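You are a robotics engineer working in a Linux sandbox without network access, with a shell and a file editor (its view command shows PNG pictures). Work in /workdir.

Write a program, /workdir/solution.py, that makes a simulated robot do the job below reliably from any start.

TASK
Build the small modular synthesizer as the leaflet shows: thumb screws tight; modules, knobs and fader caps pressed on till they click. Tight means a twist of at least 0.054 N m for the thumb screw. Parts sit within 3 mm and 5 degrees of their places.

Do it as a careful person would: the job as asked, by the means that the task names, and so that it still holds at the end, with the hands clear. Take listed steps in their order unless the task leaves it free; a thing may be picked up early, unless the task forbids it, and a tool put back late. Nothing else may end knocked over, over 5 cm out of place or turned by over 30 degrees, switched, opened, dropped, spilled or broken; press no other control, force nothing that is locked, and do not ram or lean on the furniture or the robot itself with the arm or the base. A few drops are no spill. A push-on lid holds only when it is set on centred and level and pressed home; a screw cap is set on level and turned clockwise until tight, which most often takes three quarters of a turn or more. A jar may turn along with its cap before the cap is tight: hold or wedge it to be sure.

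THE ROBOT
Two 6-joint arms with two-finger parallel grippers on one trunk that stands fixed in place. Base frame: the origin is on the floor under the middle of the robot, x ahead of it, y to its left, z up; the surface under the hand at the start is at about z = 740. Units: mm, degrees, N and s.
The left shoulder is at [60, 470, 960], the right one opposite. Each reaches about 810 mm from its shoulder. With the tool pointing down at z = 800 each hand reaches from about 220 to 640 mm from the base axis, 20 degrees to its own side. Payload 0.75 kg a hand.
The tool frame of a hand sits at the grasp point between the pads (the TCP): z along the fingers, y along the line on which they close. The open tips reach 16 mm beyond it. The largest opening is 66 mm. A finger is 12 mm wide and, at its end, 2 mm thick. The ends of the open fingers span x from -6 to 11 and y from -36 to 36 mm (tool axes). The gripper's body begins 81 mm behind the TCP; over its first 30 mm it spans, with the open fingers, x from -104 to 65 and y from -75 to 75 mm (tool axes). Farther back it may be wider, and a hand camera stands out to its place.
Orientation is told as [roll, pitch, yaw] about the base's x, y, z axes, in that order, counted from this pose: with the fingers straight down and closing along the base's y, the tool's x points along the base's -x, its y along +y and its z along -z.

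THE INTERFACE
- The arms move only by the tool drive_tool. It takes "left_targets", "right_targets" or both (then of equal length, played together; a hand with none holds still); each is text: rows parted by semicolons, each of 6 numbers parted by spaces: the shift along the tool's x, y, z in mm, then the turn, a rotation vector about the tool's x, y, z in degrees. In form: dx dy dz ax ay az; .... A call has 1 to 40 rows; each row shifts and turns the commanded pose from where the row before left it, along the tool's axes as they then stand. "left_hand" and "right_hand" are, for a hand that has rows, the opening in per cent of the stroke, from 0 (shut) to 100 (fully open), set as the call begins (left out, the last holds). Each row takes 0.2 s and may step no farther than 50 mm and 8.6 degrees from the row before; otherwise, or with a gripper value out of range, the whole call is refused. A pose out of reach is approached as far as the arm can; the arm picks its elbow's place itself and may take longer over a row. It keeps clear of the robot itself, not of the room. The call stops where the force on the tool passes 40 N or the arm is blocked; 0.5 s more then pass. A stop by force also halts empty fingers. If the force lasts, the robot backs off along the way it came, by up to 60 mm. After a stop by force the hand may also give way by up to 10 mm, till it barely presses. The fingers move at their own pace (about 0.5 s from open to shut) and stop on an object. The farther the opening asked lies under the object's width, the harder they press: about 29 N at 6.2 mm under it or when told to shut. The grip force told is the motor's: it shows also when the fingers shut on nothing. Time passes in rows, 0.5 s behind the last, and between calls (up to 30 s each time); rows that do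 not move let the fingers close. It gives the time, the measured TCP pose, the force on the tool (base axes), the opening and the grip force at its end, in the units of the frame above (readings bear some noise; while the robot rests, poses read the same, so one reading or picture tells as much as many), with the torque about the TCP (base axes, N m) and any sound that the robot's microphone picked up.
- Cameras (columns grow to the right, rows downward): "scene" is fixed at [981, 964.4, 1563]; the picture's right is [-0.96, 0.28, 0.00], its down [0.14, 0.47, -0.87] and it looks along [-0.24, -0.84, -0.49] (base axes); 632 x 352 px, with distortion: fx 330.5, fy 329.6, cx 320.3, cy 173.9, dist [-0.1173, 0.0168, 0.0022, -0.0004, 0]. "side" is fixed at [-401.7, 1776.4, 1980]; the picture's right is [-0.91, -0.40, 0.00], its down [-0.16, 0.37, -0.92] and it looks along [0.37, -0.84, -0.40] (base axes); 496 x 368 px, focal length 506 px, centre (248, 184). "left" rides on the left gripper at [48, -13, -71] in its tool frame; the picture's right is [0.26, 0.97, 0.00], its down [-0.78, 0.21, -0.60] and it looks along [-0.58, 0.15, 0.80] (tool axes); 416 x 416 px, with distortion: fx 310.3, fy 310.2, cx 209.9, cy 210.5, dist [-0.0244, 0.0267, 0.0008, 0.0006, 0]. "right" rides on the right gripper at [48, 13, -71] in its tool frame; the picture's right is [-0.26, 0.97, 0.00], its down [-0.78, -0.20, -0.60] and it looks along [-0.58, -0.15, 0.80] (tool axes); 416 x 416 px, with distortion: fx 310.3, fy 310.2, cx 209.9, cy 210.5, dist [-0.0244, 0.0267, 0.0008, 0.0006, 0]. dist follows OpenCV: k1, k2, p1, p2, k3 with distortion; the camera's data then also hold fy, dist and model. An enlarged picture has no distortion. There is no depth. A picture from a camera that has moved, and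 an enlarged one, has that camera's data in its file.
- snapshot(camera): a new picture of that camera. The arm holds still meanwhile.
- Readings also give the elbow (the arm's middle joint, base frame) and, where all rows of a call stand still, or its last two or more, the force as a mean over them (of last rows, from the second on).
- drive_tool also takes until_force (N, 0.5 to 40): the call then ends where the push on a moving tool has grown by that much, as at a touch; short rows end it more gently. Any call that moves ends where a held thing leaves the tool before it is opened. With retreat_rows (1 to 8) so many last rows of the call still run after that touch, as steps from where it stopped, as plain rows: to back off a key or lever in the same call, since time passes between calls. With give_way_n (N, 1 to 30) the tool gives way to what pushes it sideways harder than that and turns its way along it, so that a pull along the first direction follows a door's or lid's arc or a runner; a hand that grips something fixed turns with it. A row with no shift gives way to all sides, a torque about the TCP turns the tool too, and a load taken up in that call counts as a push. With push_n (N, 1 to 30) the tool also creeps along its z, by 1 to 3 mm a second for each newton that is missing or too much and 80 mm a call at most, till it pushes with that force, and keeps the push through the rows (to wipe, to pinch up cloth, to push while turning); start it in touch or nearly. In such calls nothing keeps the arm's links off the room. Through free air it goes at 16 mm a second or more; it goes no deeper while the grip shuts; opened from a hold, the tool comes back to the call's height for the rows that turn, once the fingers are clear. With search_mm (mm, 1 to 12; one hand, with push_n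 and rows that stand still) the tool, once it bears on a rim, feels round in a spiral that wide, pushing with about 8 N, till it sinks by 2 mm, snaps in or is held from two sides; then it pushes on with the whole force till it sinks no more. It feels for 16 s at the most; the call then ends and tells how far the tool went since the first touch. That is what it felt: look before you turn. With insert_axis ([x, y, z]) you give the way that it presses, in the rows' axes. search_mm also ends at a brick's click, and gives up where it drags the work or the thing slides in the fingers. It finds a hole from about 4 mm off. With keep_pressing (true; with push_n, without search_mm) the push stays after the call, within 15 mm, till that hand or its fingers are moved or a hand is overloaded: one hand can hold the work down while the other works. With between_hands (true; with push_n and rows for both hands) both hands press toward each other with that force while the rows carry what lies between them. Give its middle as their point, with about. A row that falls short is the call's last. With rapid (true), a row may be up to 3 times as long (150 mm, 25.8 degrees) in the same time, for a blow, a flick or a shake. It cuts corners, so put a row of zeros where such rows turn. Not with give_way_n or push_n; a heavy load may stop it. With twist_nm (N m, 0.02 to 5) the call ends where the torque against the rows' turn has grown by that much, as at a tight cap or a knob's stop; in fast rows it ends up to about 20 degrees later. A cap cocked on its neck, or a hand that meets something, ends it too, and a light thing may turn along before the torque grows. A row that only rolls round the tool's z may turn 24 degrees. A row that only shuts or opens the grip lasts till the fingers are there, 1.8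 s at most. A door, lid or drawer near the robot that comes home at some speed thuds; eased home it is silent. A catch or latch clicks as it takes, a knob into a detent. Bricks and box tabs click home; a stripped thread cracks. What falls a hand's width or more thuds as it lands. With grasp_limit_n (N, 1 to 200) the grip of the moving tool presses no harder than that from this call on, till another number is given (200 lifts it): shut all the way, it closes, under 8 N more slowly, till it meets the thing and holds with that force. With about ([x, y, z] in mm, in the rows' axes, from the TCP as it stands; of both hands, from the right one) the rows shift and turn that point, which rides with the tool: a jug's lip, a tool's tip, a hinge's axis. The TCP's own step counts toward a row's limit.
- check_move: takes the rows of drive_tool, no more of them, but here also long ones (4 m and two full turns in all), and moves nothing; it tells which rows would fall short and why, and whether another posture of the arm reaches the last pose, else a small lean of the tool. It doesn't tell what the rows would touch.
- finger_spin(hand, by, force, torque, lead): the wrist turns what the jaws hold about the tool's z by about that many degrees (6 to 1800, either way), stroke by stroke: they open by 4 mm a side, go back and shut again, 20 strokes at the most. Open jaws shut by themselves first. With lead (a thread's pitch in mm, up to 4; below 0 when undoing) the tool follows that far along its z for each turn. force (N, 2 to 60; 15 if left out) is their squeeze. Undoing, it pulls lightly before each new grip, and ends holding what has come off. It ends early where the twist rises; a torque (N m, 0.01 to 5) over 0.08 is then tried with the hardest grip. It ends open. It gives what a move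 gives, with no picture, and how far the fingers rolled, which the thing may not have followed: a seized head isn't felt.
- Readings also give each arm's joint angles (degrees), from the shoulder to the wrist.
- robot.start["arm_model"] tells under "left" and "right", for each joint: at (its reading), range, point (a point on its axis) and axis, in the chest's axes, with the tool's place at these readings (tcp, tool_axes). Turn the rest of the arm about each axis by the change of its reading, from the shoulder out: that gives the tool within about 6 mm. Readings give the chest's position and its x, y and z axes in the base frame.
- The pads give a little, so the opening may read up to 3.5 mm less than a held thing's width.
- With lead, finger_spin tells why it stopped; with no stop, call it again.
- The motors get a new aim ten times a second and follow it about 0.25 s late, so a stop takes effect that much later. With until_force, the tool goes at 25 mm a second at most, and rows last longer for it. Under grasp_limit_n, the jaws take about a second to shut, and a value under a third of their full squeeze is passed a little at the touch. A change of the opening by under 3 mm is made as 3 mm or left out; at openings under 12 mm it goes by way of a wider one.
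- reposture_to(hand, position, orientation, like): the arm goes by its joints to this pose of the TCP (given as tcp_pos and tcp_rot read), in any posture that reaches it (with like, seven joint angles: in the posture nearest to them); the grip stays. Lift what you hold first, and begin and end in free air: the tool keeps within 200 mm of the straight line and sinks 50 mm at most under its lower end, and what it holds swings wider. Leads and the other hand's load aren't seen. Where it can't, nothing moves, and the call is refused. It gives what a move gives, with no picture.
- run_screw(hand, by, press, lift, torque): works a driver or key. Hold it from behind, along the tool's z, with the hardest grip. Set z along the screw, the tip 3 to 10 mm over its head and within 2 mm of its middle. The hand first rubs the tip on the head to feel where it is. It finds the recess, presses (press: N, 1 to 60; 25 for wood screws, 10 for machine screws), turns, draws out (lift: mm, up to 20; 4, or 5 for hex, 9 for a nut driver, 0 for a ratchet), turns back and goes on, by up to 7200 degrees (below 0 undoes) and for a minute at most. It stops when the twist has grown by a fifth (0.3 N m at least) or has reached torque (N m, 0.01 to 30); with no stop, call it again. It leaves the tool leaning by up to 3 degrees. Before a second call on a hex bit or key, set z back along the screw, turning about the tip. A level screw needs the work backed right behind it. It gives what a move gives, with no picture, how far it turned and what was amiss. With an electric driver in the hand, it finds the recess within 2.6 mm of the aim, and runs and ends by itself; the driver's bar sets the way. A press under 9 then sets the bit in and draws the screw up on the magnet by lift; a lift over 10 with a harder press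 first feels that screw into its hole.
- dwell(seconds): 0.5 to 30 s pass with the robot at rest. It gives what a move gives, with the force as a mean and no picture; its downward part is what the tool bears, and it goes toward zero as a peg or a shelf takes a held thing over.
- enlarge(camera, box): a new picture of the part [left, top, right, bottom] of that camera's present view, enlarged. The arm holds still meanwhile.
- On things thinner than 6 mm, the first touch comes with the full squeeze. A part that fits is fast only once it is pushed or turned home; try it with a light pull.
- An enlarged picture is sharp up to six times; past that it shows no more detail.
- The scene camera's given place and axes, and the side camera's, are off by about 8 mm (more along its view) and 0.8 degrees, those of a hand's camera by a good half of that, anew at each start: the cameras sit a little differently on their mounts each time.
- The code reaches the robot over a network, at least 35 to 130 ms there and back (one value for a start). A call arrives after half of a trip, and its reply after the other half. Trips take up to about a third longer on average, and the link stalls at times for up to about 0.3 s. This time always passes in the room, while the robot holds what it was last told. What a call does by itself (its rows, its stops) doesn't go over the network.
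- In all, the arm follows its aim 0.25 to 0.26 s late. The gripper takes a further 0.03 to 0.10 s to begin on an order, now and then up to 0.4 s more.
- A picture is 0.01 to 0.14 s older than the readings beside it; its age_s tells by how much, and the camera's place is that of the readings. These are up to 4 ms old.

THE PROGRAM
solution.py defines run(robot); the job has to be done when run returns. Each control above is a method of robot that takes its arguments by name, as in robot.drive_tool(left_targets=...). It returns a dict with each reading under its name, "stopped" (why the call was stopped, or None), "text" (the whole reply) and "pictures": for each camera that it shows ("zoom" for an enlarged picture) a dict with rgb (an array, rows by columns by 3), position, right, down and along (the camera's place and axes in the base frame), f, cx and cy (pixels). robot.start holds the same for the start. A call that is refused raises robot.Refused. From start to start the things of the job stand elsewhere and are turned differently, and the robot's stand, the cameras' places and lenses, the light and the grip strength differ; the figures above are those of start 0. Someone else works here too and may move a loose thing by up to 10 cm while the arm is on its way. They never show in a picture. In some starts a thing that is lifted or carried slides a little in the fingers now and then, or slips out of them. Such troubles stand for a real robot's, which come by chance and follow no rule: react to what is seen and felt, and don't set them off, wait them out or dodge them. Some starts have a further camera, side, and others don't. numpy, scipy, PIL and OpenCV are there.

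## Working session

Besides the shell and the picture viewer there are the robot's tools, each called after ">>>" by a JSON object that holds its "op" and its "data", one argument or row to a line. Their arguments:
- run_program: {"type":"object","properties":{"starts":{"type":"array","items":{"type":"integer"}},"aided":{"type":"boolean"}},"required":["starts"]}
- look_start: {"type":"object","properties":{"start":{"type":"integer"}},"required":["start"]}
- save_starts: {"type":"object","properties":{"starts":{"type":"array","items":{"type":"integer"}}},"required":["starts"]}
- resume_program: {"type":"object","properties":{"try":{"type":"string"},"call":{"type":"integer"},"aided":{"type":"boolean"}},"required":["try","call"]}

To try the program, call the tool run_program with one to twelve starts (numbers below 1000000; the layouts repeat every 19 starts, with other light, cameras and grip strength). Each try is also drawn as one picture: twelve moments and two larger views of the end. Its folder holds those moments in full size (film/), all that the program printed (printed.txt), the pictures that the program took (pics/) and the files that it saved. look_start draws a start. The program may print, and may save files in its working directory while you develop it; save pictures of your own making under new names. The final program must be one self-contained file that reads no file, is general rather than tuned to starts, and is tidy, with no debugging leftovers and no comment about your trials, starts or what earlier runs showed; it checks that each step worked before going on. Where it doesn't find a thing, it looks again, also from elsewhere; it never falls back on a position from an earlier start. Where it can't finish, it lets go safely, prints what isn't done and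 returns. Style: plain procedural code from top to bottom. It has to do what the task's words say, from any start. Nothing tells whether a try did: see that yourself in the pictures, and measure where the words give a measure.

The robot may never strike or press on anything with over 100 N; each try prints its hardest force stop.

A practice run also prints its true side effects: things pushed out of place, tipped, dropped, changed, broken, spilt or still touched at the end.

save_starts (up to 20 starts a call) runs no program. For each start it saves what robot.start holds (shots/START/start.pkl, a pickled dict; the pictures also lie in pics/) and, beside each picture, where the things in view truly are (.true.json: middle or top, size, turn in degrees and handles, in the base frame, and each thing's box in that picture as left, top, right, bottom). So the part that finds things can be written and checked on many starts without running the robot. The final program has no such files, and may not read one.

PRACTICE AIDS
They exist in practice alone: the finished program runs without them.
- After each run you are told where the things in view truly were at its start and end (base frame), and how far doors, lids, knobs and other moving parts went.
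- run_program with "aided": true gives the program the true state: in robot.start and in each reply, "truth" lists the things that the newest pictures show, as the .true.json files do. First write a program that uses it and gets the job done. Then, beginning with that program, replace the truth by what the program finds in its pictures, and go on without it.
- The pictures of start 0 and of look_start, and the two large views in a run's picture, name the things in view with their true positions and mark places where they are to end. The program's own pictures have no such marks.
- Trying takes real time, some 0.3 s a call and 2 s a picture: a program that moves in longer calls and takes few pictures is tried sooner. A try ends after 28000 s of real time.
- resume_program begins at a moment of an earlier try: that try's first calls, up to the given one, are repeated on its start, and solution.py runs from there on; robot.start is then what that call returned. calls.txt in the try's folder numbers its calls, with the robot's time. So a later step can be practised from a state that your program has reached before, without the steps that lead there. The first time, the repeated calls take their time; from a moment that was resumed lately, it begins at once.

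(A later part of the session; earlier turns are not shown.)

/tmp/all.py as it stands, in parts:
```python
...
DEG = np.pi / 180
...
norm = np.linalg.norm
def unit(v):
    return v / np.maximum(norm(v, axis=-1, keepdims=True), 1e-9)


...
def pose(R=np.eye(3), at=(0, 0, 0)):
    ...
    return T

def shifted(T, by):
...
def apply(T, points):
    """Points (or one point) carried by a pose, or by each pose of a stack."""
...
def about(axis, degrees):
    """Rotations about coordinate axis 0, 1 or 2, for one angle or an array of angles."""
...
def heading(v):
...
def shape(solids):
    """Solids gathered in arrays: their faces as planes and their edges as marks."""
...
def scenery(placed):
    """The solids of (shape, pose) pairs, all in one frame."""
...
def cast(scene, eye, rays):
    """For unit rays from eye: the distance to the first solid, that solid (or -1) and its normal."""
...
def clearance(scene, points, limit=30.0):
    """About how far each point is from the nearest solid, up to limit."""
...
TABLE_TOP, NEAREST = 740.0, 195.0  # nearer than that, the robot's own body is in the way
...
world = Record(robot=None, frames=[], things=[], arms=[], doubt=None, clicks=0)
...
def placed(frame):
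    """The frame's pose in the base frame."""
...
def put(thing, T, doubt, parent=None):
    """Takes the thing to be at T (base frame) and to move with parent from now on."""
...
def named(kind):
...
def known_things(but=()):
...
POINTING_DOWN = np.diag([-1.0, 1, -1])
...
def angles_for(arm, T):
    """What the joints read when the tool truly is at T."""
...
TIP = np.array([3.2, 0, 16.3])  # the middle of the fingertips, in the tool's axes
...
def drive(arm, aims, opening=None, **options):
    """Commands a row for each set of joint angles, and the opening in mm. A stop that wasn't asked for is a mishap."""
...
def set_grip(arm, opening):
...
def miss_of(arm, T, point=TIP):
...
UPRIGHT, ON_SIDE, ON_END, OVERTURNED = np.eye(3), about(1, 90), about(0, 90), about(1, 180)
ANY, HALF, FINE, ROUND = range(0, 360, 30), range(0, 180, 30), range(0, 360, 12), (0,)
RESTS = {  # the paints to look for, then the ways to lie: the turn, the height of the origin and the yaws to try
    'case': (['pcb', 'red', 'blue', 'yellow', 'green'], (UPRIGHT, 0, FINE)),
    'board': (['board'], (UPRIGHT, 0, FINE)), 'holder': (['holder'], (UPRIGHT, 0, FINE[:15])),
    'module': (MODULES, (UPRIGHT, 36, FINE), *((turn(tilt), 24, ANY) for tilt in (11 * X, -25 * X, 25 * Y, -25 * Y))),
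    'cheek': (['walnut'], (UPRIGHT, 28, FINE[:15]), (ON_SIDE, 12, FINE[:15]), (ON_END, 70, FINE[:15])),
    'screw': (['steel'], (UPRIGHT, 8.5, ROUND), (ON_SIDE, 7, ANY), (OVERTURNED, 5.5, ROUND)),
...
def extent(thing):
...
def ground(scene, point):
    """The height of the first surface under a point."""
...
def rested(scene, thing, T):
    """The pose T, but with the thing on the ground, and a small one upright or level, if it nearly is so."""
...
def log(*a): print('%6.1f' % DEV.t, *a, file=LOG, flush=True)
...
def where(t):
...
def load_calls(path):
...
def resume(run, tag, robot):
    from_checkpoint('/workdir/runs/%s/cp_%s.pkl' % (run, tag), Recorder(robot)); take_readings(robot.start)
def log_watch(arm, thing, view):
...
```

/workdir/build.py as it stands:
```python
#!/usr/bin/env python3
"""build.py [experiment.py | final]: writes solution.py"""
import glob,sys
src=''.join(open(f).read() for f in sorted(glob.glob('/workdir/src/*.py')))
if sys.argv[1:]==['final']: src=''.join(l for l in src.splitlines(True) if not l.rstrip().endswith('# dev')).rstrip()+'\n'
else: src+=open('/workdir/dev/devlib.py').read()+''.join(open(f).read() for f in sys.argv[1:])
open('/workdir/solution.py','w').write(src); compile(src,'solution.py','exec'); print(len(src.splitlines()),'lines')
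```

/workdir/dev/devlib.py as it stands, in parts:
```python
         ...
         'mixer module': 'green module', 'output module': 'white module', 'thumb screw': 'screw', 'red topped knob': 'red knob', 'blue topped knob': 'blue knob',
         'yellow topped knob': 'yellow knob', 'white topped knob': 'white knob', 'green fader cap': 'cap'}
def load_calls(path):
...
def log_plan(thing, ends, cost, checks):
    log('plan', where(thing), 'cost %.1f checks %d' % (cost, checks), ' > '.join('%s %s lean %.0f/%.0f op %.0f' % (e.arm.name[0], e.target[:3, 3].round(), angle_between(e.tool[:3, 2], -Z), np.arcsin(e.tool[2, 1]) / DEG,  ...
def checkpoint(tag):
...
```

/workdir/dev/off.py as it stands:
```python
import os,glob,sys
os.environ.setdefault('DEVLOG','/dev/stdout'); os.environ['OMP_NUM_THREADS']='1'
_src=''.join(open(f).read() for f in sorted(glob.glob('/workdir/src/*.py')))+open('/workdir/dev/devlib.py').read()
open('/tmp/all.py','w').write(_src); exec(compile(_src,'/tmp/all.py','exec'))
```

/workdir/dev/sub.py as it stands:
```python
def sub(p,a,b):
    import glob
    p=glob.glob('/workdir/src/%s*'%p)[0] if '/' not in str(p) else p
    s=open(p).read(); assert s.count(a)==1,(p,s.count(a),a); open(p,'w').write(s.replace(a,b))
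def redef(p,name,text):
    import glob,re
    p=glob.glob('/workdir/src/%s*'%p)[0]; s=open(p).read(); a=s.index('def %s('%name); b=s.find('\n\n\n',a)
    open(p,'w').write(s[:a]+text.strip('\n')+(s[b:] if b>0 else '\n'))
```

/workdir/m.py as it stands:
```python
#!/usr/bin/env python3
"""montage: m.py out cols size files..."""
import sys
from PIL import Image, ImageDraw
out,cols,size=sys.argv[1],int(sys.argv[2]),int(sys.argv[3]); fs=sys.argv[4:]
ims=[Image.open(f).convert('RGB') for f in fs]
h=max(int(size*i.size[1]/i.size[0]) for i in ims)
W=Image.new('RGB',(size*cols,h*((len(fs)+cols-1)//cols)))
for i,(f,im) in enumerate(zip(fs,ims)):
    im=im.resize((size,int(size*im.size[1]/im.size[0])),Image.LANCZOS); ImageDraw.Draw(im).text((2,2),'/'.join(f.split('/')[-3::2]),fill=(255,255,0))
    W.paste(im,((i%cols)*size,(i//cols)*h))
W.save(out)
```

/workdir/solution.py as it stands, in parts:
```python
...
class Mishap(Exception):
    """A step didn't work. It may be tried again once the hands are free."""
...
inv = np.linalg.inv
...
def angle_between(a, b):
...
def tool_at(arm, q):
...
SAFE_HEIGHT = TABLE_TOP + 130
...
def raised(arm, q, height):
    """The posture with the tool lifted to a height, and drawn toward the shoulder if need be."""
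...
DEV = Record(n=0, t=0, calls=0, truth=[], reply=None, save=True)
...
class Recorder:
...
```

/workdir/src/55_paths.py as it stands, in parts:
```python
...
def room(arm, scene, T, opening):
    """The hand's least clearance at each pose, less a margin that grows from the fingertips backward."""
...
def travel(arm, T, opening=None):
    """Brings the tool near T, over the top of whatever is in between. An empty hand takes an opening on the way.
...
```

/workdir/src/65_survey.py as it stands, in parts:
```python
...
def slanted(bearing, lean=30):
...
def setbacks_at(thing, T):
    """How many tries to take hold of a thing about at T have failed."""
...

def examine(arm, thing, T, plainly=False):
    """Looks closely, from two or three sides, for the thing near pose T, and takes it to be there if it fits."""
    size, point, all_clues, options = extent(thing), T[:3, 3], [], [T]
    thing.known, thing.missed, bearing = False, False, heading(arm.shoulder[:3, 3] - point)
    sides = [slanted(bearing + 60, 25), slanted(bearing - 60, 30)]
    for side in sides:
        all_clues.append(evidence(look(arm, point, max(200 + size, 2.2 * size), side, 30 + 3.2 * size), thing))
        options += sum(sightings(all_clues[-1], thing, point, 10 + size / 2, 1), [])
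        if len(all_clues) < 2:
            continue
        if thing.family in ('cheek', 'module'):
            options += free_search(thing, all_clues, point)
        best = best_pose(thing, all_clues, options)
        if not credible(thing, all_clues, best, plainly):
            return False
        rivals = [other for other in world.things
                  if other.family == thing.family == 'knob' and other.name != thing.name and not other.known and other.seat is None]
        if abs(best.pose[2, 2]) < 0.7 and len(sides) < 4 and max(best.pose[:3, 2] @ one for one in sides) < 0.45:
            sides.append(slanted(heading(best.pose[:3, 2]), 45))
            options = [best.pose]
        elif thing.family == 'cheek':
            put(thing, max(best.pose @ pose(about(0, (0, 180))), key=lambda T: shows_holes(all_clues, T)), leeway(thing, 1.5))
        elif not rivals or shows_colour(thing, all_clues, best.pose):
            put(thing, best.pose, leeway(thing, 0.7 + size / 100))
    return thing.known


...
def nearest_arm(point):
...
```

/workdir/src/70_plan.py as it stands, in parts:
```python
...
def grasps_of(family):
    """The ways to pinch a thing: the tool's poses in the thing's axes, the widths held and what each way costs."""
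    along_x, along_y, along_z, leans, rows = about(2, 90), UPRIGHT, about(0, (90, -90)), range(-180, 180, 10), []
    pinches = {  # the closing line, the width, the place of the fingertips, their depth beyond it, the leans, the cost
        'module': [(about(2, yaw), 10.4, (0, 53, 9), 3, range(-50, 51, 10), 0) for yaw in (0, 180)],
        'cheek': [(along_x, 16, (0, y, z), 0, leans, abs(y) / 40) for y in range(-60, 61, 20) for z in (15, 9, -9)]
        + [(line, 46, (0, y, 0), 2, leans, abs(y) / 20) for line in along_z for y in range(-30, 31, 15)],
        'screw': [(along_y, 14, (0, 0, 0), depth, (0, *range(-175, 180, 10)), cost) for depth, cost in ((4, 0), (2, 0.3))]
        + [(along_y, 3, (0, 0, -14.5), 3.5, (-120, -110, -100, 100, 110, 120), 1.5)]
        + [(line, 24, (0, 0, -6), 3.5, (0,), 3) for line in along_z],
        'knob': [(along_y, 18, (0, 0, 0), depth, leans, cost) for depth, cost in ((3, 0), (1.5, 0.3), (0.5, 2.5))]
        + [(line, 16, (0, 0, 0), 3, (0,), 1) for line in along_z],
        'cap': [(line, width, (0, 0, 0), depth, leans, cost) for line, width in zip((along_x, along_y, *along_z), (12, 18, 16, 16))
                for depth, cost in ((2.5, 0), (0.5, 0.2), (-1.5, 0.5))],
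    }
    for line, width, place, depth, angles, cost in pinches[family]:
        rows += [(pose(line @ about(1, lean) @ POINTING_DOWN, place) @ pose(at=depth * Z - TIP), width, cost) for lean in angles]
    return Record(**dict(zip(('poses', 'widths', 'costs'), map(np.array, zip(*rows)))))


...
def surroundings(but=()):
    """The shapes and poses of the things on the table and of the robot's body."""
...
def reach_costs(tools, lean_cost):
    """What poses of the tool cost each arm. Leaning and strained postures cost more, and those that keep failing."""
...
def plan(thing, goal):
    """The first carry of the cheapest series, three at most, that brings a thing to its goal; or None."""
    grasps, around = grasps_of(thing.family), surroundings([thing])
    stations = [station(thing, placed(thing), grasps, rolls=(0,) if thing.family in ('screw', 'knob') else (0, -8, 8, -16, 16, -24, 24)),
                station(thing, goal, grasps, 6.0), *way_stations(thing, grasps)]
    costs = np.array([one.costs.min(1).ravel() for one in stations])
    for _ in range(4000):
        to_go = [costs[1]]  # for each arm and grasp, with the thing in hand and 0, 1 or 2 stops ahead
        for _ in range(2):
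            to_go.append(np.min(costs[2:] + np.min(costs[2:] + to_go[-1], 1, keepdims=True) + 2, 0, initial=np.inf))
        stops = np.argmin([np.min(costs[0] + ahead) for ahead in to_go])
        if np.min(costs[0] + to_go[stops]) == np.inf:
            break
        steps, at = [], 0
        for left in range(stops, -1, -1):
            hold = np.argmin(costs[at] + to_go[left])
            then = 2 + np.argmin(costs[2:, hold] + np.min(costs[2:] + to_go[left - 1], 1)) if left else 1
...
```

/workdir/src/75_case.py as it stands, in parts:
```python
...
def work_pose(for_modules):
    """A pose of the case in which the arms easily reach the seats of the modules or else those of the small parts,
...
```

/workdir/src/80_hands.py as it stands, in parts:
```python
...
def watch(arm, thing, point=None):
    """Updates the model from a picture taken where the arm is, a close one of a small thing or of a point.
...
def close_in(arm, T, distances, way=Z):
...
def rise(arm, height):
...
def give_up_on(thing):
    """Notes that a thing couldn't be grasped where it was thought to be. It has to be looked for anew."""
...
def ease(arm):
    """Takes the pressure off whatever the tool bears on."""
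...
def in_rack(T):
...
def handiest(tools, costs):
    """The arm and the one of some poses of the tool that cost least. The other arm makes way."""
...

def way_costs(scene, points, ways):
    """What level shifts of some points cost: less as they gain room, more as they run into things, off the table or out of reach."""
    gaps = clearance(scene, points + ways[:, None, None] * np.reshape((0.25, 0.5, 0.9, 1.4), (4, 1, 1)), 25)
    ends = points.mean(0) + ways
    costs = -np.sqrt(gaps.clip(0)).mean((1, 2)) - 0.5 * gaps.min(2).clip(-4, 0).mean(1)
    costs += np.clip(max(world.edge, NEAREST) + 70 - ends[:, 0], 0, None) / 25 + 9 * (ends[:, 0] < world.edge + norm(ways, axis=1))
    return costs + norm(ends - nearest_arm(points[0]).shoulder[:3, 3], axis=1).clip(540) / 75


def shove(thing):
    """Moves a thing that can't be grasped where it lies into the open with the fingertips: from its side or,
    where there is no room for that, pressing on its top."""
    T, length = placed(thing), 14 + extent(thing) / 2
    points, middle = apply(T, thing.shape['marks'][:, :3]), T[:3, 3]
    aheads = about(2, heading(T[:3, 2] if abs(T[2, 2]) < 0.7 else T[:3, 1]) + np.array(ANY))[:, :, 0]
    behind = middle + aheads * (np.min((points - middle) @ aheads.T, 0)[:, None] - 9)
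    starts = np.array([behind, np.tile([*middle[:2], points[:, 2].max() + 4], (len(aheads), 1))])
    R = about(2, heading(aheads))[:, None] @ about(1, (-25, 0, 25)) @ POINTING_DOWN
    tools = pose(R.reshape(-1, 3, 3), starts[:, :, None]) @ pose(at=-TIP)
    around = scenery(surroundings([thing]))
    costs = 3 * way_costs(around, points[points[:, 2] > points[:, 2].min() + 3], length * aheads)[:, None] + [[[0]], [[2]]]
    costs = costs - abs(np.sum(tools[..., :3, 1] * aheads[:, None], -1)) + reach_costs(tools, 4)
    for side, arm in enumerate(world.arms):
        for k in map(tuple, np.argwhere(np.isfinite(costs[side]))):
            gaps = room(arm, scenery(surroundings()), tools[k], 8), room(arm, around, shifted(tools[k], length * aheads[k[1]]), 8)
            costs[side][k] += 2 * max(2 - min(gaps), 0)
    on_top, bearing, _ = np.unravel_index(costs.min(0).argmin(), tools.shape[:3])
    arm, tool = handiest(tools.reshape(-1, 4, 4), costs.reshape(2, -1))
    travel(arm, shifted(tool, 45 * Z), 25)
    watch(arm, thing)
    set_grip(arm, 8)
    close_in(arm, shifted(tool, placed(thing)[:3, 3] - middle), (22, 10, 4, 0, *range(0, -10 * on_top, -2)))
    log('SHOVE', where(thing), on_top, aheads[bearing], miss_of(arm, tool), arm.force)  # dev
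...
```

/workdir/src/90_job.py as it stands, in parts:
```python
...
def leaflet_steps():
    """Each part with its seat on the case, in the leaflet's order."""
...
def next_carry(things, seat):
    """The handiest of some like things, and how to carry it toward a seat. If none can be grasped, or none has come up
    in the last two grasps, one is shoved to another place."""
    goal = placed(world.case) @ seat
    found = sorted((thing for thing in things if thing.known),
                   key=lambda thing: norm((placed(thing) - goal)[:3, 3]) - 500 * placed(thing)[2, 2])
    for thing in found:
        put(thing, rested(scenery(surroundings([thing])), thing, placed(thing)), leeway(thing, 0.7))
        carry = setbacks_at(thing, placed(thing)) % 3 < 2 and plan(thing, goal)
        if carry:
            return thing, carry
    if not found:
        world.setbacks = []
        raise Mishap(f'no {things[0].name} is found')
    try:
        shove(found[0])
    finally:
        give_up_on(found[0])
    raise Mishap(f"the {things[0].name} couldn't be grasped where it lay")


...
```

```bash
cd /workdir && python3 - <<'E'
exec(open('dev/sub.py').read())
sub('90',"carry = setbacks_at(thing, placed(thing)) % 3 < 2 and plan(thing, goal)","carry = (in_rack(placed(thing)) or setbacks_at(thing, placed(thing)) % 3 < 2) and plan(thing, goal)")
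sub('90',"""If none can be grasped, or none has come up
    in the last two grasps, one is shoved to another place.""","""If none can be grasped, or two grasps have
    failed there, one is shoved to another place.""")
E
grep -a "DROP\|fits screw\|MISHAP\|DRAG\|STEP" runs/048_start186/log.txt | awk '/STEP (9|1[0-9])/{f=1} f' | cut -c1-150 | head -40; ls runs/048_start186/f*.jpg | tail -70 | head -30 | tr '\n' ' ' | sed 's/runs.048_start186.//g'
```

```text
1628.0 STEP 9 screw
1898.8 STEP 10 screw
1989.7 DROP screw [ 418.8 -309.9  836.5] yaw -15.8 tilt 2.8
1992.8 MISHAP the screw slipped out of the fingers
1998.7 STEP 10 screw
2004.0 fits screw s0.85 a0.25 [ 426. -341.  755.] tilt 178 hz 16 hx 180 | s0.69 a0.22 [ 426. -341.  756.] tilt 82 hz 144 hx 142
2060.1 DROP screw [ 524.4 -293.5  843.8] yaw -35.1 tilt 71.5
2062.6 MISHAP the screw slipped out of the fingers
2068.1 STEP 10 screw
2072.2 fits screw s0.08 a-0.65 [ 523. -297.  845.] tilt 90 hz 142 hx 139 | s0.17 a-0.72 [ 523. -294.  845.] tilt 70 hz -150 hx -40
2084.5 fits screw s0.28 a0.33 [ 737. -330.  746.] tilt 90 hz 68 hx -110 | s0.09 a0.30 [ 734. -331.  746.] tilt 178 hz 98 hx 180
2091.7 fits screw s0.68 a0.16 [ 469. -224.  747.] tilt 92 hz -63 hx 116 | s0.40 a0.12 [ 467. -223.  746.] tilt 177 hz -21 hx -180
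2096.7 fits screw s0.68 a0.19 [ 469. -224.  747.] tilt 92 hz -63 hx 112 | s0.46 a0.08 [ 469. -221.  744.] tilt 176 hz -56 hx 176
2116.8 DRAG screw [ 468.3 -222.6  746.7] yaw -54.4 tilt 89.0 [11.59  5.89  0.  ] [ -3.04  -0.82 -12.6 ] [-3.7 -2.2  8. ]
2124.0 MISHAP the screw couldn't be grasped where it lay
2128.9 STEP 10 screw
2133.5 fits screw s0.40 a0.13 [ 465. -222.  746.] tilt 180 hz 154 hx -180 | s0.00 a0.16 [ 468. -224.  747.] tilt 91 hz -63 hx 116
2143.1 fits screw s0.43 a0.13 [ 466. -222.  747.] tilt 165 hz 33 hx -177 | s0.00 a0.16 [ 468. -223.  747.] tilt 91 hz -63 hx 122
2150.1 fits screw s0.32 a0.27 [ 697. -113.  745.] tilt 86 hz -81 hx -93 | s0.40 a0.22 [ 700. -119.  743.] tilt 167 hz 6 hx 178
2160.7 fits screw s0.22 a0.23 [ 694. -166.  746.] tilt 86 hz 83 hx 92 | s0.38 a0.18 [ 694. -168.  746.] tilt 175 hz 176 hx -178
2174.5 fits screw s0.54 a0.13 [ 429. -177.  793.] tilt 92 hz 71 hx -111 | s0.47 a0.13 [ 431. -195.  792.] tilt 170 hz 17 hx -178
2187.1 fits screw s0.00 a0.04 [553. 116. 745.] tilt 180 hz 0 hx 180 | s0.00 a0.03 [553. 116. 745.] tilt 90 hz 0 hx 0
2217.9 fits screw s0.47 a0.11 [ 432. -196.  795.] tilt 167 hz 19 hx -178 | s0.41 a0.11 [ 433. -194.  794.] tilt 87 hz 12 hx 15
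2228.6 fits screw s0.24 a0.09 [550. 114. 754.] tilt 89 hz 35 hx 38
2242.6 fits screw s0.03 a-0.23 [ 369. -462.  747.] tilt 90 hz -180 hx 1
2250.9 fits screw s0.00 a-0.27 [ 537. -464.  747.] tilt 90 hz 180 hx 180
2262.9 fits screw s0.42 a-0.17 [390. 236. 755.] tilt 89 hz -89 hx -87
2269.1 fits screw s0.00 a-0.13 [346. 237. 754.] tilt 90 hz -30 hx -30
2280.8 fits screw s0.27 a-0.11 [605. 237. 754.] tilt 89 hz 175 hx -173
2287.6 fits screw s0.29 a-0.04 [553. 232. 747.] tilt 91 hz -123 hx 56
2296.4 fits screw s0.00 a-0.09 [374. 243. 754.] tilt 89 hz 172 hx -179
2302.2 fits screw s0.00 a-0.10 [426. 241. 754.] tilt 89 hz 173 hx -179
2310.2 fits screw s0.27 a0.31 [709. 129. 745.] tilt 179 hz -73 hx 178 | s0.38 a0.29 [710. 132. 751.] tilt 88 hz 90 hx 23
2321.6 fits screw s0.23 a-0.03 [334. 253. 746.] tilt 90 hz 178 hx 4 | s0.30 a-0.04 [325. 243. 746.] tilt 164 hz 11 hx -180
2330.0 fits screw s0.33 a0.02 [452. 115. 754.] tilt 90 hz 3 hx -175 | s0.00 a-0.12 [455. 124. 755.] tilt 5 hz 82 hx 0
2339.8 fits screw s0.29 a-0.17 [496. 232. 755.] tilt 89 hz -98 hx -97
2348.4 fits screw s0.50 a0.30 [711. 131. 747.] tilt 94 hz 88 hx -79 | s0.26 a0.26 [707. 129. 746.] tilt 179 hz 100 hx -178
2352.1 fits screw s0.43 a0.27 [711. 131. 747.] tilt 93 hz 86 hx -83 | s0.18 a0.26 [712. 130. 746.] tilt 175 hz 36 hx 179
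2364.6 fits screw s0.81 a0.03 [415. -98. 793.] tilt 91 hz -80 hx 100 | s0.39 a-0.01 [ 415. -100.  795.] tilt 175 hz 140 hx 180
2373.1 fits screw s0.52 a0.00 [559. 111. 754.] tilt 90 hz 2 hx 66 | s0.00 a-0.11 [568. 116. 756.] tilt 0 hz -47 hx 0
f181.jpg f200.jpg f209.jpg f214.jpg f302.jpg f311.jpg f315.jpg f318.jpg f320.jpg f324.jpg f328.jpg f331.jpg f335.jpg f340.jpg f345.jpg f354.jpg f358.jpg f362.jpg f365.jpg f369.jpg f372.jpg f377.jpg f380.jpg f384.jpg f387.jpg f391.jpg f395.jpg f399.jpg f403.jpg f407.jpg 
```

```bash
cd /workdir/runs/048_start186 && python3 ../../m.py /tmp/a.png 2 780 f311.jpg f318.jpg f320.jpg f324.jpg f328.jpg f331.jpg; python3 - <<'E'
import os; os.chdir('/workdir')
exec(open('/workdir/dev/off.py').read())
s,c=load_calls('/workdir/runs/048_start186'); last=None; t=0
for n,k,r in c:
    t=r.get('time',t)
    if 2060<t<2400 and r.get('truth'):
        x=[(tuple(map(int,q['centre'])),q['tilt']) for q in r['truth'] if 'screw' in q['name'] and q['centre'][2]<765]
        if x and x!=last: print(t,x); last=x
E
```

```text
2061.4 [((481, -210, 746), 90)]
2077.5 [((481, -210, 746), 90), ((443, -334, 761), 180)]
2202.6 [((443, -334, 761), 180)]
2207.7 [((481, -210, 746), 90), ((443, -334, 761), 180)]
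```

View /tmp/a.png

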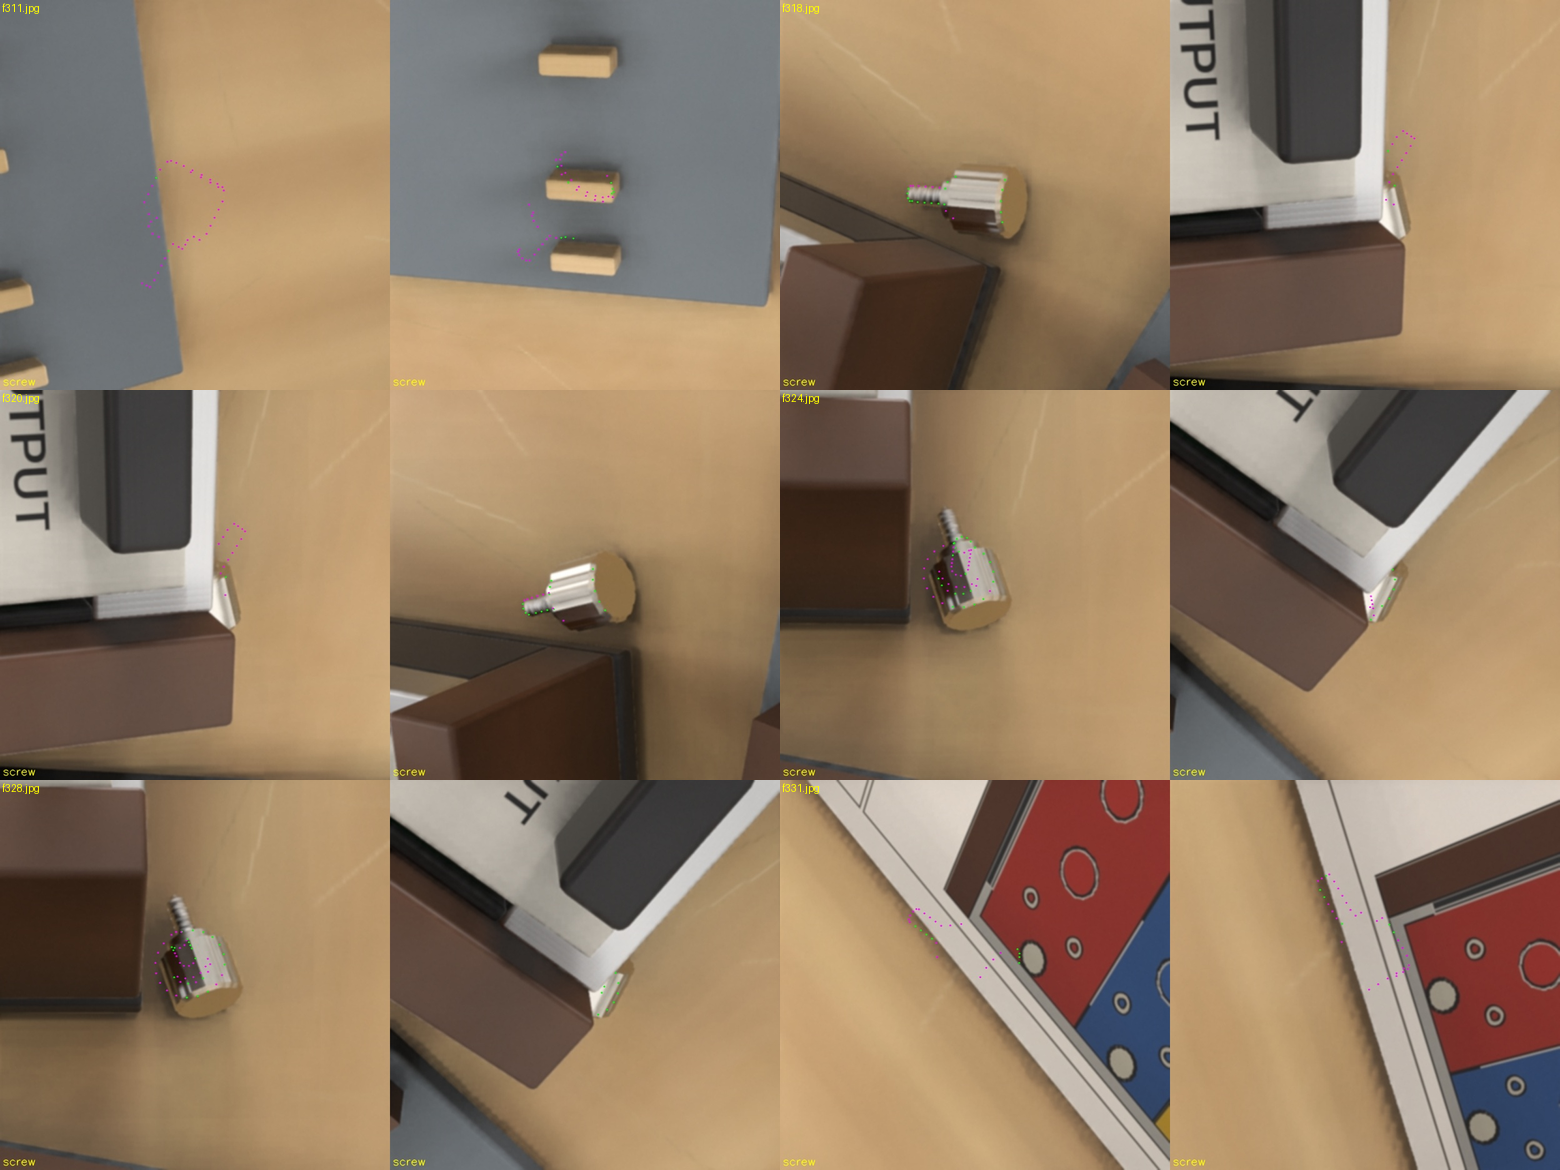

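```bash
cd /workdir; python3 - <<'E'
exec(open('dev/sub.py').read())
redef('80','way_costs','')
redef('80','shove','''def shove(thing):
    """Moves a thing that can't be grasped where it lies into the open with the fingertips."""
    middle, (tools, ways, costs) = placed(thing)[:3, 3], shoves(thing)
    arm, tool = handiest(tools.reshape(-1, 4, 4), costs.reshape(2, -1))
    on_top, bearing, _ = np.unravel_index(costs.min(0).argmin(), tools.shape[:3])
    travel(arm, shifted(tool, 45 * Z), 25)
    watch(arm, thing)
    set_grip(arm, 8)
    close_in(arm, shifted(tool, placed(thing)[:3, 3] - middle), (22, 10, 4, 0, *range(0, -10 * on_top, -2)))
    log('SHOVE', where(thing), on_top, ways[bearing], costs.min(), miss_of(arm, tool), arm.force)  # dev
    end = angles_for(arm, shifted(placed(arm.tool), ways[bearing] + 6 * (not on_top) * unit(ways[bearing])))
    for share in (1, 0.7, 0.7) if on_top else (1, 0.7):  # the soft joints have to be aimed beyond the end
        drive(arm, np.linspace(arm.aim, arm.aim + share * np.nan_to_num(end - arm.links.angles), 7)[1:])
    ease(arm)
    rise(arm, 45)
''')
s=open('src/70_plan.py').read().rstrip('\n')+'''


def way_costs(scene, points, ways):
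    """What level shifts of some points cost: less as they gain room, more as they run into things, off the table or out of reach."""
    gaps = clearance(scene, points + ways[:, None, None] * np.reshape((0.25, 0.5, 0.9, 1.4), (4, 1, 1)), 25)
    ends = points.mean(0) + ways
    costs = -np.sqrt(gaps.clip(0)).mean((1, 2)) - 0.5 * gaps.min(2).clip(-4, 0).mean(1)
    costs += np.clip(max(world.edge, NEAREST) + 70 - ends[:, 0], 0, None) / 25 + 9 * (ends[:, 0] < world.edge + norm(ways, axis=1))
    return costs + norm(ends - nearest_arm(points[0]).shoulder[:3, 3], axis=1).clip(540) / 75


def shoves(thing):
    """The ways to shove a thing: from its side or pressing on its top, by each of some shifts, with the hand turned and
    leaning variously. Gives the tool's first poses, the shifts and the costs to each arm."""
    T, scene, around = placed(thing), scenery(surroundings()), scenery(surroundings([thing, world.table]))
    points, middle = apply(T, thing.shape['marks'][:, :3]), T[:3, 3]
    aheads = about(2, heading(T[:3, 2] if abs(T[2, 2]) < 0.7 else T[:3, 1]) + np.array(ANY))[:, :, 0]
    ways, behind = (14 + extent(thing) / 2) * aheads, middle + aheads * (np.min((points - middle) @ aheads.T, 0)[:, None] - 9)
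    starts = np.array([behind, np.tile([*middle[:2], points[:, 2].max() + 4], (len(ways), 1))])
    R = about(2, heading(aheads))[:, None] @ about(1, (-30, 0, 30)) @ POINTING_DOWN
    tools = pose(R.reshape(-1, 3, 3), starts[:, :, None]) @ pose(at=-TIP)
    costs = 3 * way_costs(around, points[points[:, 2] > points[:, 2].min() + 3], ways)[:, None] + [[[0]], [[2]]]
    costs = costs - abs(np.sum(tools[..., :3, 1] * aheads[:, None], -1)) + reach_costs(tools, 3)
    for side, arm in enumerate(world.arms):
        for k in map(tuple, np.argwhere(np.isfinite(costs[side]))):
            gap = min(room(arm, scene, tools[k], 8), room(arm, around, shifted(tools[k], np.outer((0.5, 1), ways[k[1]])), 8).min())
            costs[side][k] += 2 * max(2 - gap, 0)
    return tools, ways, costs


'''
open('src/70_plan.py','w').write(s)
sub('90',"""    try:
        shove(found[0])
    finally:
        give_up_on(found[0])
""","""    thing = min(found, key=lambda thing: setbacks_at(thing, placed(thing)))
    try:
        shove(thing)
    finally:
        give_up_on(thing)
""")
sub('65',"""    thing.known, thing.missed, bearing = False, False, heading(arm.shoulder[:3, 3] - point)
    sides = [slanted(bearing + 60, 25), slanted(bearing - 60, 30)]
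""","""    thing.known, thing.missed = False, False
    sides = open_sides(point, heading(arm.shoulder[:3, 3] - point))
""")
sub('65',"def examine(",'''def open_sides(point, bearing):
    """Two directions to look at a point from: to the left and right of a bearing, unless a known thing hides it from there."""
    scene, turns = scenery(surroundings([world.table])), np.arange(-180, 180, 20)
    hidden = np.mean([cast(scene, point + start, slanted(bearing + turns, lean))[1] >= 0
                      for start in pose(about(2, ANY))[:, :3, 0] * 5 + 3 * Z for lean in (22, 36)], 0)
    left, right = np.meshgrid(turns, turns, indexing='ij')
    costs = hidden[:, None] + hidden + (abs(left - 60) + abs(right + 60)) / 600 + 9 * (np.cos((left - right) * DEG) > 0.3)
    return [slanted(bearing + left.flat[costs.argmin()], 25), slanted(bearing + right.flat[costs.argmin()], 30)]


def examine(''')
E
sed -i 's/for start in pose(about(2, ANY))\[:, :3, 0\] \* 5 + 3 \* Z/for start in 5 * about(2, ANY)[:, :, 0] + 3 * Z/' src/65_survey.py
cat > /tmp/n3.py <<'E'
exec(open('/workdir/dev/off.py').read())
def load(p):
    w,_=pickle.load(open(p,'rb')); vars(world).update(vars(w)); world.setbacks=[]
def show(t):
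    t0=time.time(); tools,ways,costs=shoves(t)
    for i in np.argsort(costs.ravel())[:3]:
        k=np.unravel_index(i,costs.shape); T=tools[k[1:]]; a=world.arms[k[0]]
        print('  ',a.name,'top' if k[1] else 'side',ways[k[2]].round(),'cost %.1f'%(costs[k]-21.6),'z',T[:3,2].round(1),'y',T[:3,1].round(1),'gap %.1f'%room(a,scenery(surroundings()),T,8),'%.1fs'%(time.time()-t0))
load('runs/048_start186/cp_s10.pkl'); ss=[s for s in named('screw') if s.seat is None]; print([where(s) for s in ss], where(world.case), where(named('board')[0]))
goal=placed(world.case)@leaflet_steps()[10][1]
put(ss[0],pose(about(2,-63)@ON_SIDE,(468.3,-222.6,746.7)),.5); put(ss[1],pose(OVERTURNED,(426,-341,754.5)),.5)
for s in ss[:2]:
    ss_=s.known; s.known=False; print([ (heading(d).round()) for d in open_sides(placed(s)[:3,3],heading(world.right.shoulder[:3,3]-placed(s)[:3,3]))]); s.known=True
    print(plan(s,goal) is not None); show(s)
load('runs/048_start164/cp_s17.pkl'); k=named('white knob')[0]; put(k,rested(scenery(surroundings([k])),k,placed(k)),.5); plan(k,placed(world.case)@leaflet_steps()[17][1]); show(k)
load('runs/048_start164/cp_s7.pkl'); work_pose(False)
E
python3 /tmp/n3.py | cut -c1-260
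```

```text
   0.0 plan white knob [ 240.6 -135.6  748.7] yaw -179.3 tilt 90.0 cost 7.8 checks 164 r [ 241. -136.  749.] lean 25/-15 op 4 > r [ 535. -420.  749.] lean 20/0 op 13 > r [ 535. -420.  749.] lean 50/0 op 13 > r [ 535. -420.  748.] lean 40/0 op 13 > r [ 535. -42
   0.0 work pose 6.186296779483104 3.552815266652178 [336.  25. 740.] -82.0
['screw [ 489.1 -401.2  755.5] yaw -130.1 tilt 90.6', 'screw [ 471.7 -361.8  756.3] yaw 166.7 tilt 89.1'] case [360.3 -98.4 739.3] yaw -79.4 tilt 0.6 board [ 454.3 -363.1  740.3] yaw -0.2 tilt 0.1
[np.float64(-89.0), np.float64(111.0)]
False
   right side [12. 18.  0.] cost -11.7 z [-0.4  0.3 -0.9] y [-0.5 -0.8  0. ] gap 1.2 1.8s
   right side [12. 18.  0.] cost -11.6 z [-0.4  0.3 -0.9] y [0.5 0.8 0. ] gap 1.2 1.8s
   right side [ 1. 21.  0.] cost -11.2 z [-0.4  0.3 -0.9] y [0.5 0.8 0. ] gap 2.3 1.8s
[np.float64(-101.0), np.float64(139.0)]
False
   right side [ 0. 22.  0.] cost -9.8 z [ 0.  0. -1.] y [ 1. -0.  0.] gap 2.6 1.7s
   right side [ 0. 22.  0.] cost -9.8 z [ 0.  0. -1.] y [-1.  0.  0.] gap 2.6 1.7s
   right top [-11.  19.   0.] cost -9.5 z [ 0.  0. -1.] y [-0.5  0.9  0. ] gap 4.7 1.7s
   right top [ 0. 21.  0.] cost -9.0 z [ 0.  0. -1.] y [0. 1. 0.] gap 4.0 2.4s
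   right side [-21.   0.   0.] cost -7.3 z [-0.2  0.4 -0.9] y [0.9 0.5 0. ] gap 1.8 2.4s
   right top [-10.  19.   0.] cost -6.0 z [-0.2  0.4 -0.9] y [-0.9 -0.5  0. ] gap 1.6 2.4s
```

```bash
cd /workdir; cat > /tmp/n4.py <<'E'
exec(open('/workdir/dev/off.py').read())
w,_=pickle.load(open('runs/048_start186/cp_s10.pkl','rb')); vars(world).update(vars(w)); world.setbacks=[]
ss=[s for s in named('screw') if s.seat is None]; goal=placed(world.case)@leaflet_steps()[10][1]; ss[0].known=False
print([where(t) for t in known_things() if extent(t)<30])
for p in [(426,-341,754.5),(426,-319,754.5),(415,-341,754.5),(400,-341,754.5),(490,-341,754.5),(560,-200,745.5)]:
    put(ss[1],pose(OVERTURNED,p),.5); t0=time.time(); print(p,plan(ss[1],goal) is not None,'%.0fs'%(time.time()-t0),flush=True)
E
python3 /tmp/n4.py | cut -c1-420
```

```text
['red knob [ 412.6 -377.8  757.3] yaw -0.9 tilt 0.6', 'red knob [ 345.  -335.8  757.7] yaw -4.1 tilt 2.6', 'blue knob [ 345.  -435.7  757.7] yaw -1.8 tilt 0.9', 'blue knob [ 423.6 -283.   757.5] yaw -0.3 tilt 1.1', 'yellow knob [ 397.9 -437.4  756.8] yaw -0.5 tilt 3.7', 'white knob [ 329.5 -274.1  757.6] yaw -3.4 tilt 1.5', 'cap [ 332.5 -473.   746.4] yaw 151.1 tilt 90.0', 'cap [ 393.9 -335.6  756.6] yaw 89.7 tilt 6.
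(426, -341, 754.5) False 3s
(426, -319, 754.5) False 3s
(415, -341, 754.5) False 3s
(400, -341, 754.5) False 3s
   0.0 plan screw [ 490.  -341.   754.5] yaw 180.0 tilt 180.0 cost 20.7 checks 320 r [ 490. -341.  754.] lean 60/0 op 13 > r [ 535. -165.  747.] lean 30/0 op 13 > r [ 535. -165.  747.] lean 5/0 op 13 > r [ 535. -165.  747.] lean 16/15 op 4 > r [ 535. -165.  747.] lean 45/0 op 13 > r [ 315. -162.  795.] lean 45/1 op 7
(490, -341, 754.5) True 4s
(560, -200, 745.5) False 2s
```

```bash
cd /workdir && python3 - <<'E'
exec(open('dev/sub.py').read())
sub('70',"(-120, -110, -100, 100, 110, 120), 1.5)]","(*range(-140, -99, 10), *range(100, 141, 10)), 1.5)]")
sub('70',"three at most","four at most")
sub('70',"0, 1 or 2 stops ahead\n        for _ in range(2):","up to three stops ahead\n        for _ in range(3):")
E
cat > dev/anyrest.py <<'E'
exec(open('/workdir/dev/off.py').read())
costs_=[]
def log_plan(thing,ends,cost,checks): costs_.append((cost,len(ends)//2))
rng=np.random.default_rng(int(sys.argv[1]))
for run in sys.argv[2:]:
  for tag,step in (('s9',9),('s12',12),('s12',18)):
    try: w,_=pickle.load(open('/workdir/runs/%s/cp_%s.pkl'%(run,tag),'rb'))
    except OSError: continue
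    vars(world).update(vars(w)); world.setbacks=[]
    kind,seat=leaflet_steps()[step]; t=[x for x in named(kind) if x.seat is None][0]; p0=placed(t)[:3,3]; goal=placed(world.case)@seat
    sc=scenery(surroundings([t])); out=[]
    for r,(R,h,_) in enumerate(RESTS[t.family][1:]):
        if kind=='screw' and r==0: continue
        for n in range(3):
            while True:
                p=p0+[*rng.normal(0,60,2),0]; p[2]=800; p[2]=ground(sc,p)+h
                T=pose(about(2,rng.uniform(0,360))@R,p)
                if p[0]>max(world.edge,190)+12 and clearance(sc,apply(T,t.shape['marks'][:,:3])+Z).min()>0.3: break
            put(t,T,.5); costs_.clear(); t0=time.time(); c=plan(t,goal)
            gap=clearance(scenery(surroundings([t,world.table])),p+2*Z+about(2,ANY)[:,:,0]*0).min()
            out.append('%d:%s'%(r,'%.0f/%d'%costs_[0] if c else 'NO(%d,%d,%d)'%tuple(p)))
    print(run[-3:],kind,' '.join(out),flush=True)
E
(python3 dev/anyrest.py 1 048_start186 048_start164 048_start175 & python3 dev/anyrest.py 2 048_start161 048_start184 048_start188; wait)
```

```text
186 screw 1:8/3 1:8/3 1:6/2 2:15/4 2:17/4 2:20/4
161 screw 1:10/1 1:11/2 1:10/2 2:16/2 2:17/2 2:17/2
164 screw 1:8/3 1:6/2 1:10/3 2:15/3 2:15/3 2:19/3
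161 red knob 0:2/2 0:2/2 0:1/1 1:8/3 1:8/3 1:6/2 2:10/3 2:10/3 2:10/3
164 red knob 0:2/1 0:2/1 0:2/1 1:8/3 1:7/2 1:11/3 2:11/3 2:10/3 2:10/3
161 cap 0:2/2 0:2/2 0:2/2 1:6/2 1:6/2 1:8/3 2:6/2 2:6/2 2:7/2 3:10/3 3:11/3 3:10/3
164 cap 0:0/1 0:0/1 0:0/1 1:7/3 1:7/3 1:7/3 2:6/3 2:6/3 2:6/3 3:10/4 3:9/3 3:10/4
184 screw 1:10/3 1:6/2 1:7/2 2:22/4 2:22/4 2:17/4
175 screw 1:14/3 1:7/2 1:13/3 2:24/4 2:23/4 2:NO(317,-220,745)
175 red knob 0:0/1 0:0/1 0:0/1 1:7/3 1:7/3 1:9/3 2:12/4 2:12/4 2:9/3
175 cap 0:0/1 0:0/1 0:0/1 1:8/1 1:9/3 1:7/2 2:7/2 2:7/2 2:8/3 3:13/4 3:13/4 3:13/4
184 red knob 0:0/1 0:0/1 0:0/1 1:10/1 1:15/4 1:14/4 2:21/4 2:21/4 2:21/4
184 cap 0:0/1 0:2/1 0:0/1 1:NO(527,-426,755) 1:8/1 1:NO(531,-511,745) 2:9/1 2:9/1 2:8/1 3:31/4 3:31/4 3:31/4
188 screw 1:8/3 1:6/2 1:8/3 2:15/4 2:17/4 2:20/4
188 red knob 0:0/1 0:0/1 0:0/1 1:7/2 1:11/3 1:11/3 2:10/3 2:10/3 2:10/3
188 cap 0:0/1 0:0/1 0:0/1 1:6/2 1:7/2 1:6/2 2:8/2 2:10/2 2:8/2 3:12/3 3:12/3 3:13/3
```

```bash
cd /workdir && cat > dev/stress.py <<'E'
_pick_up, _plan, _install = pick_up, plan, install
def pick_up(thing, carry):
    done = _pick_up(thing, carry)
    if done and DEV.drops < 7 and DEV.rng.random() < (0.3 if extent(thing) > 30 else 0.15):
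        arm = carry.arm; DEV.drops += 1
        if DEV.rng.random() < 0.25:
            T = shifted(carry.target @ inv(thing.pose), 45 * Z); q = angles_for(arm, T); share = DEV.rng.uniform(0.1, 0.7)
            travel(arm, tool_at(arm, raised(arm, arm.links.angles + share * (q - arm.links.angles), SAFE_HEIGHT - 20)))
        log('DROP', where(thing))
        set_grip(arm, arm.width + 8); set_grip(arm, 0)
        raise Mishap('dropped')
    return done
def plan(thing, goal):
    if DEV.shoves < 2 and angle_between(placed(thing)[:3, 2], Z) > 15 and DEV.rng.random() < 0.2:
        DEV.shoves += 1; log('NOPLAN forced', where(thing)); return None
    carry = _plan(thing, goal)
    if not carry: log('NOPLAN', where(thing))
    return carry
class TimeUp(BaseException): pass
def install(kind, seat):
    if DEV.t > 4200: raise TimeUp
    _install(kind, seat)
_run = run
def run(robot):
    import traceback
    key = list(robot.start['left_tcp_pos']); DEV.drops = DEV.shoves = 0
    DEV.rng = np.random.default_rng(int(abs(key[0] * 1000 + key[1] * 10)))
    try: _run(Recorder(robot))
    except TimeUp: print('TIME UP'); log('TIME UP')
    except Exception: log('CRASH', traceback.format_exc()); raise
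E
python3 build.py final && python3 dev/lint.py; python3 dev/dry.py 048_start164 048_start188 2>&1 | tail -6 | cut -c1-200; python3 build.py dev/stress.py; cp -r src src_049; df -h /workdir | tail -1
```

```text
2235 lines
unused top set()
longest 140
048_start164 L 12 ch:0r ch:2rl [W 2/2 336,115,-90] mo:0l mo:0l mo:0l mo:0l mo:0l [W 6/4 336,25,-82] sc:1r sc:0r sc:11rrr sc:6rr sc:8rrr kn:3r kn:1r kn:1r kn:0r kn:0r kn:7rrr ca:0r ca:6rrr 23s
048_start188 L 17 ch:0r ch:11rll [W 4/2 294,25,-82] mo:0l mo:0l mo:0l mo:0l mo:2l [W 4/2 378,-35,-50] sc:6rr sc:8rrr sc:6rr sc:10rsrr sc:10rsrr kn:0r kn:0r kn:0r kn:0r kn:0r kn:5rr ca:0r ca:20rrrr 95s
2400 lines
/dev/vda        252G   15G   67G  19% /
```

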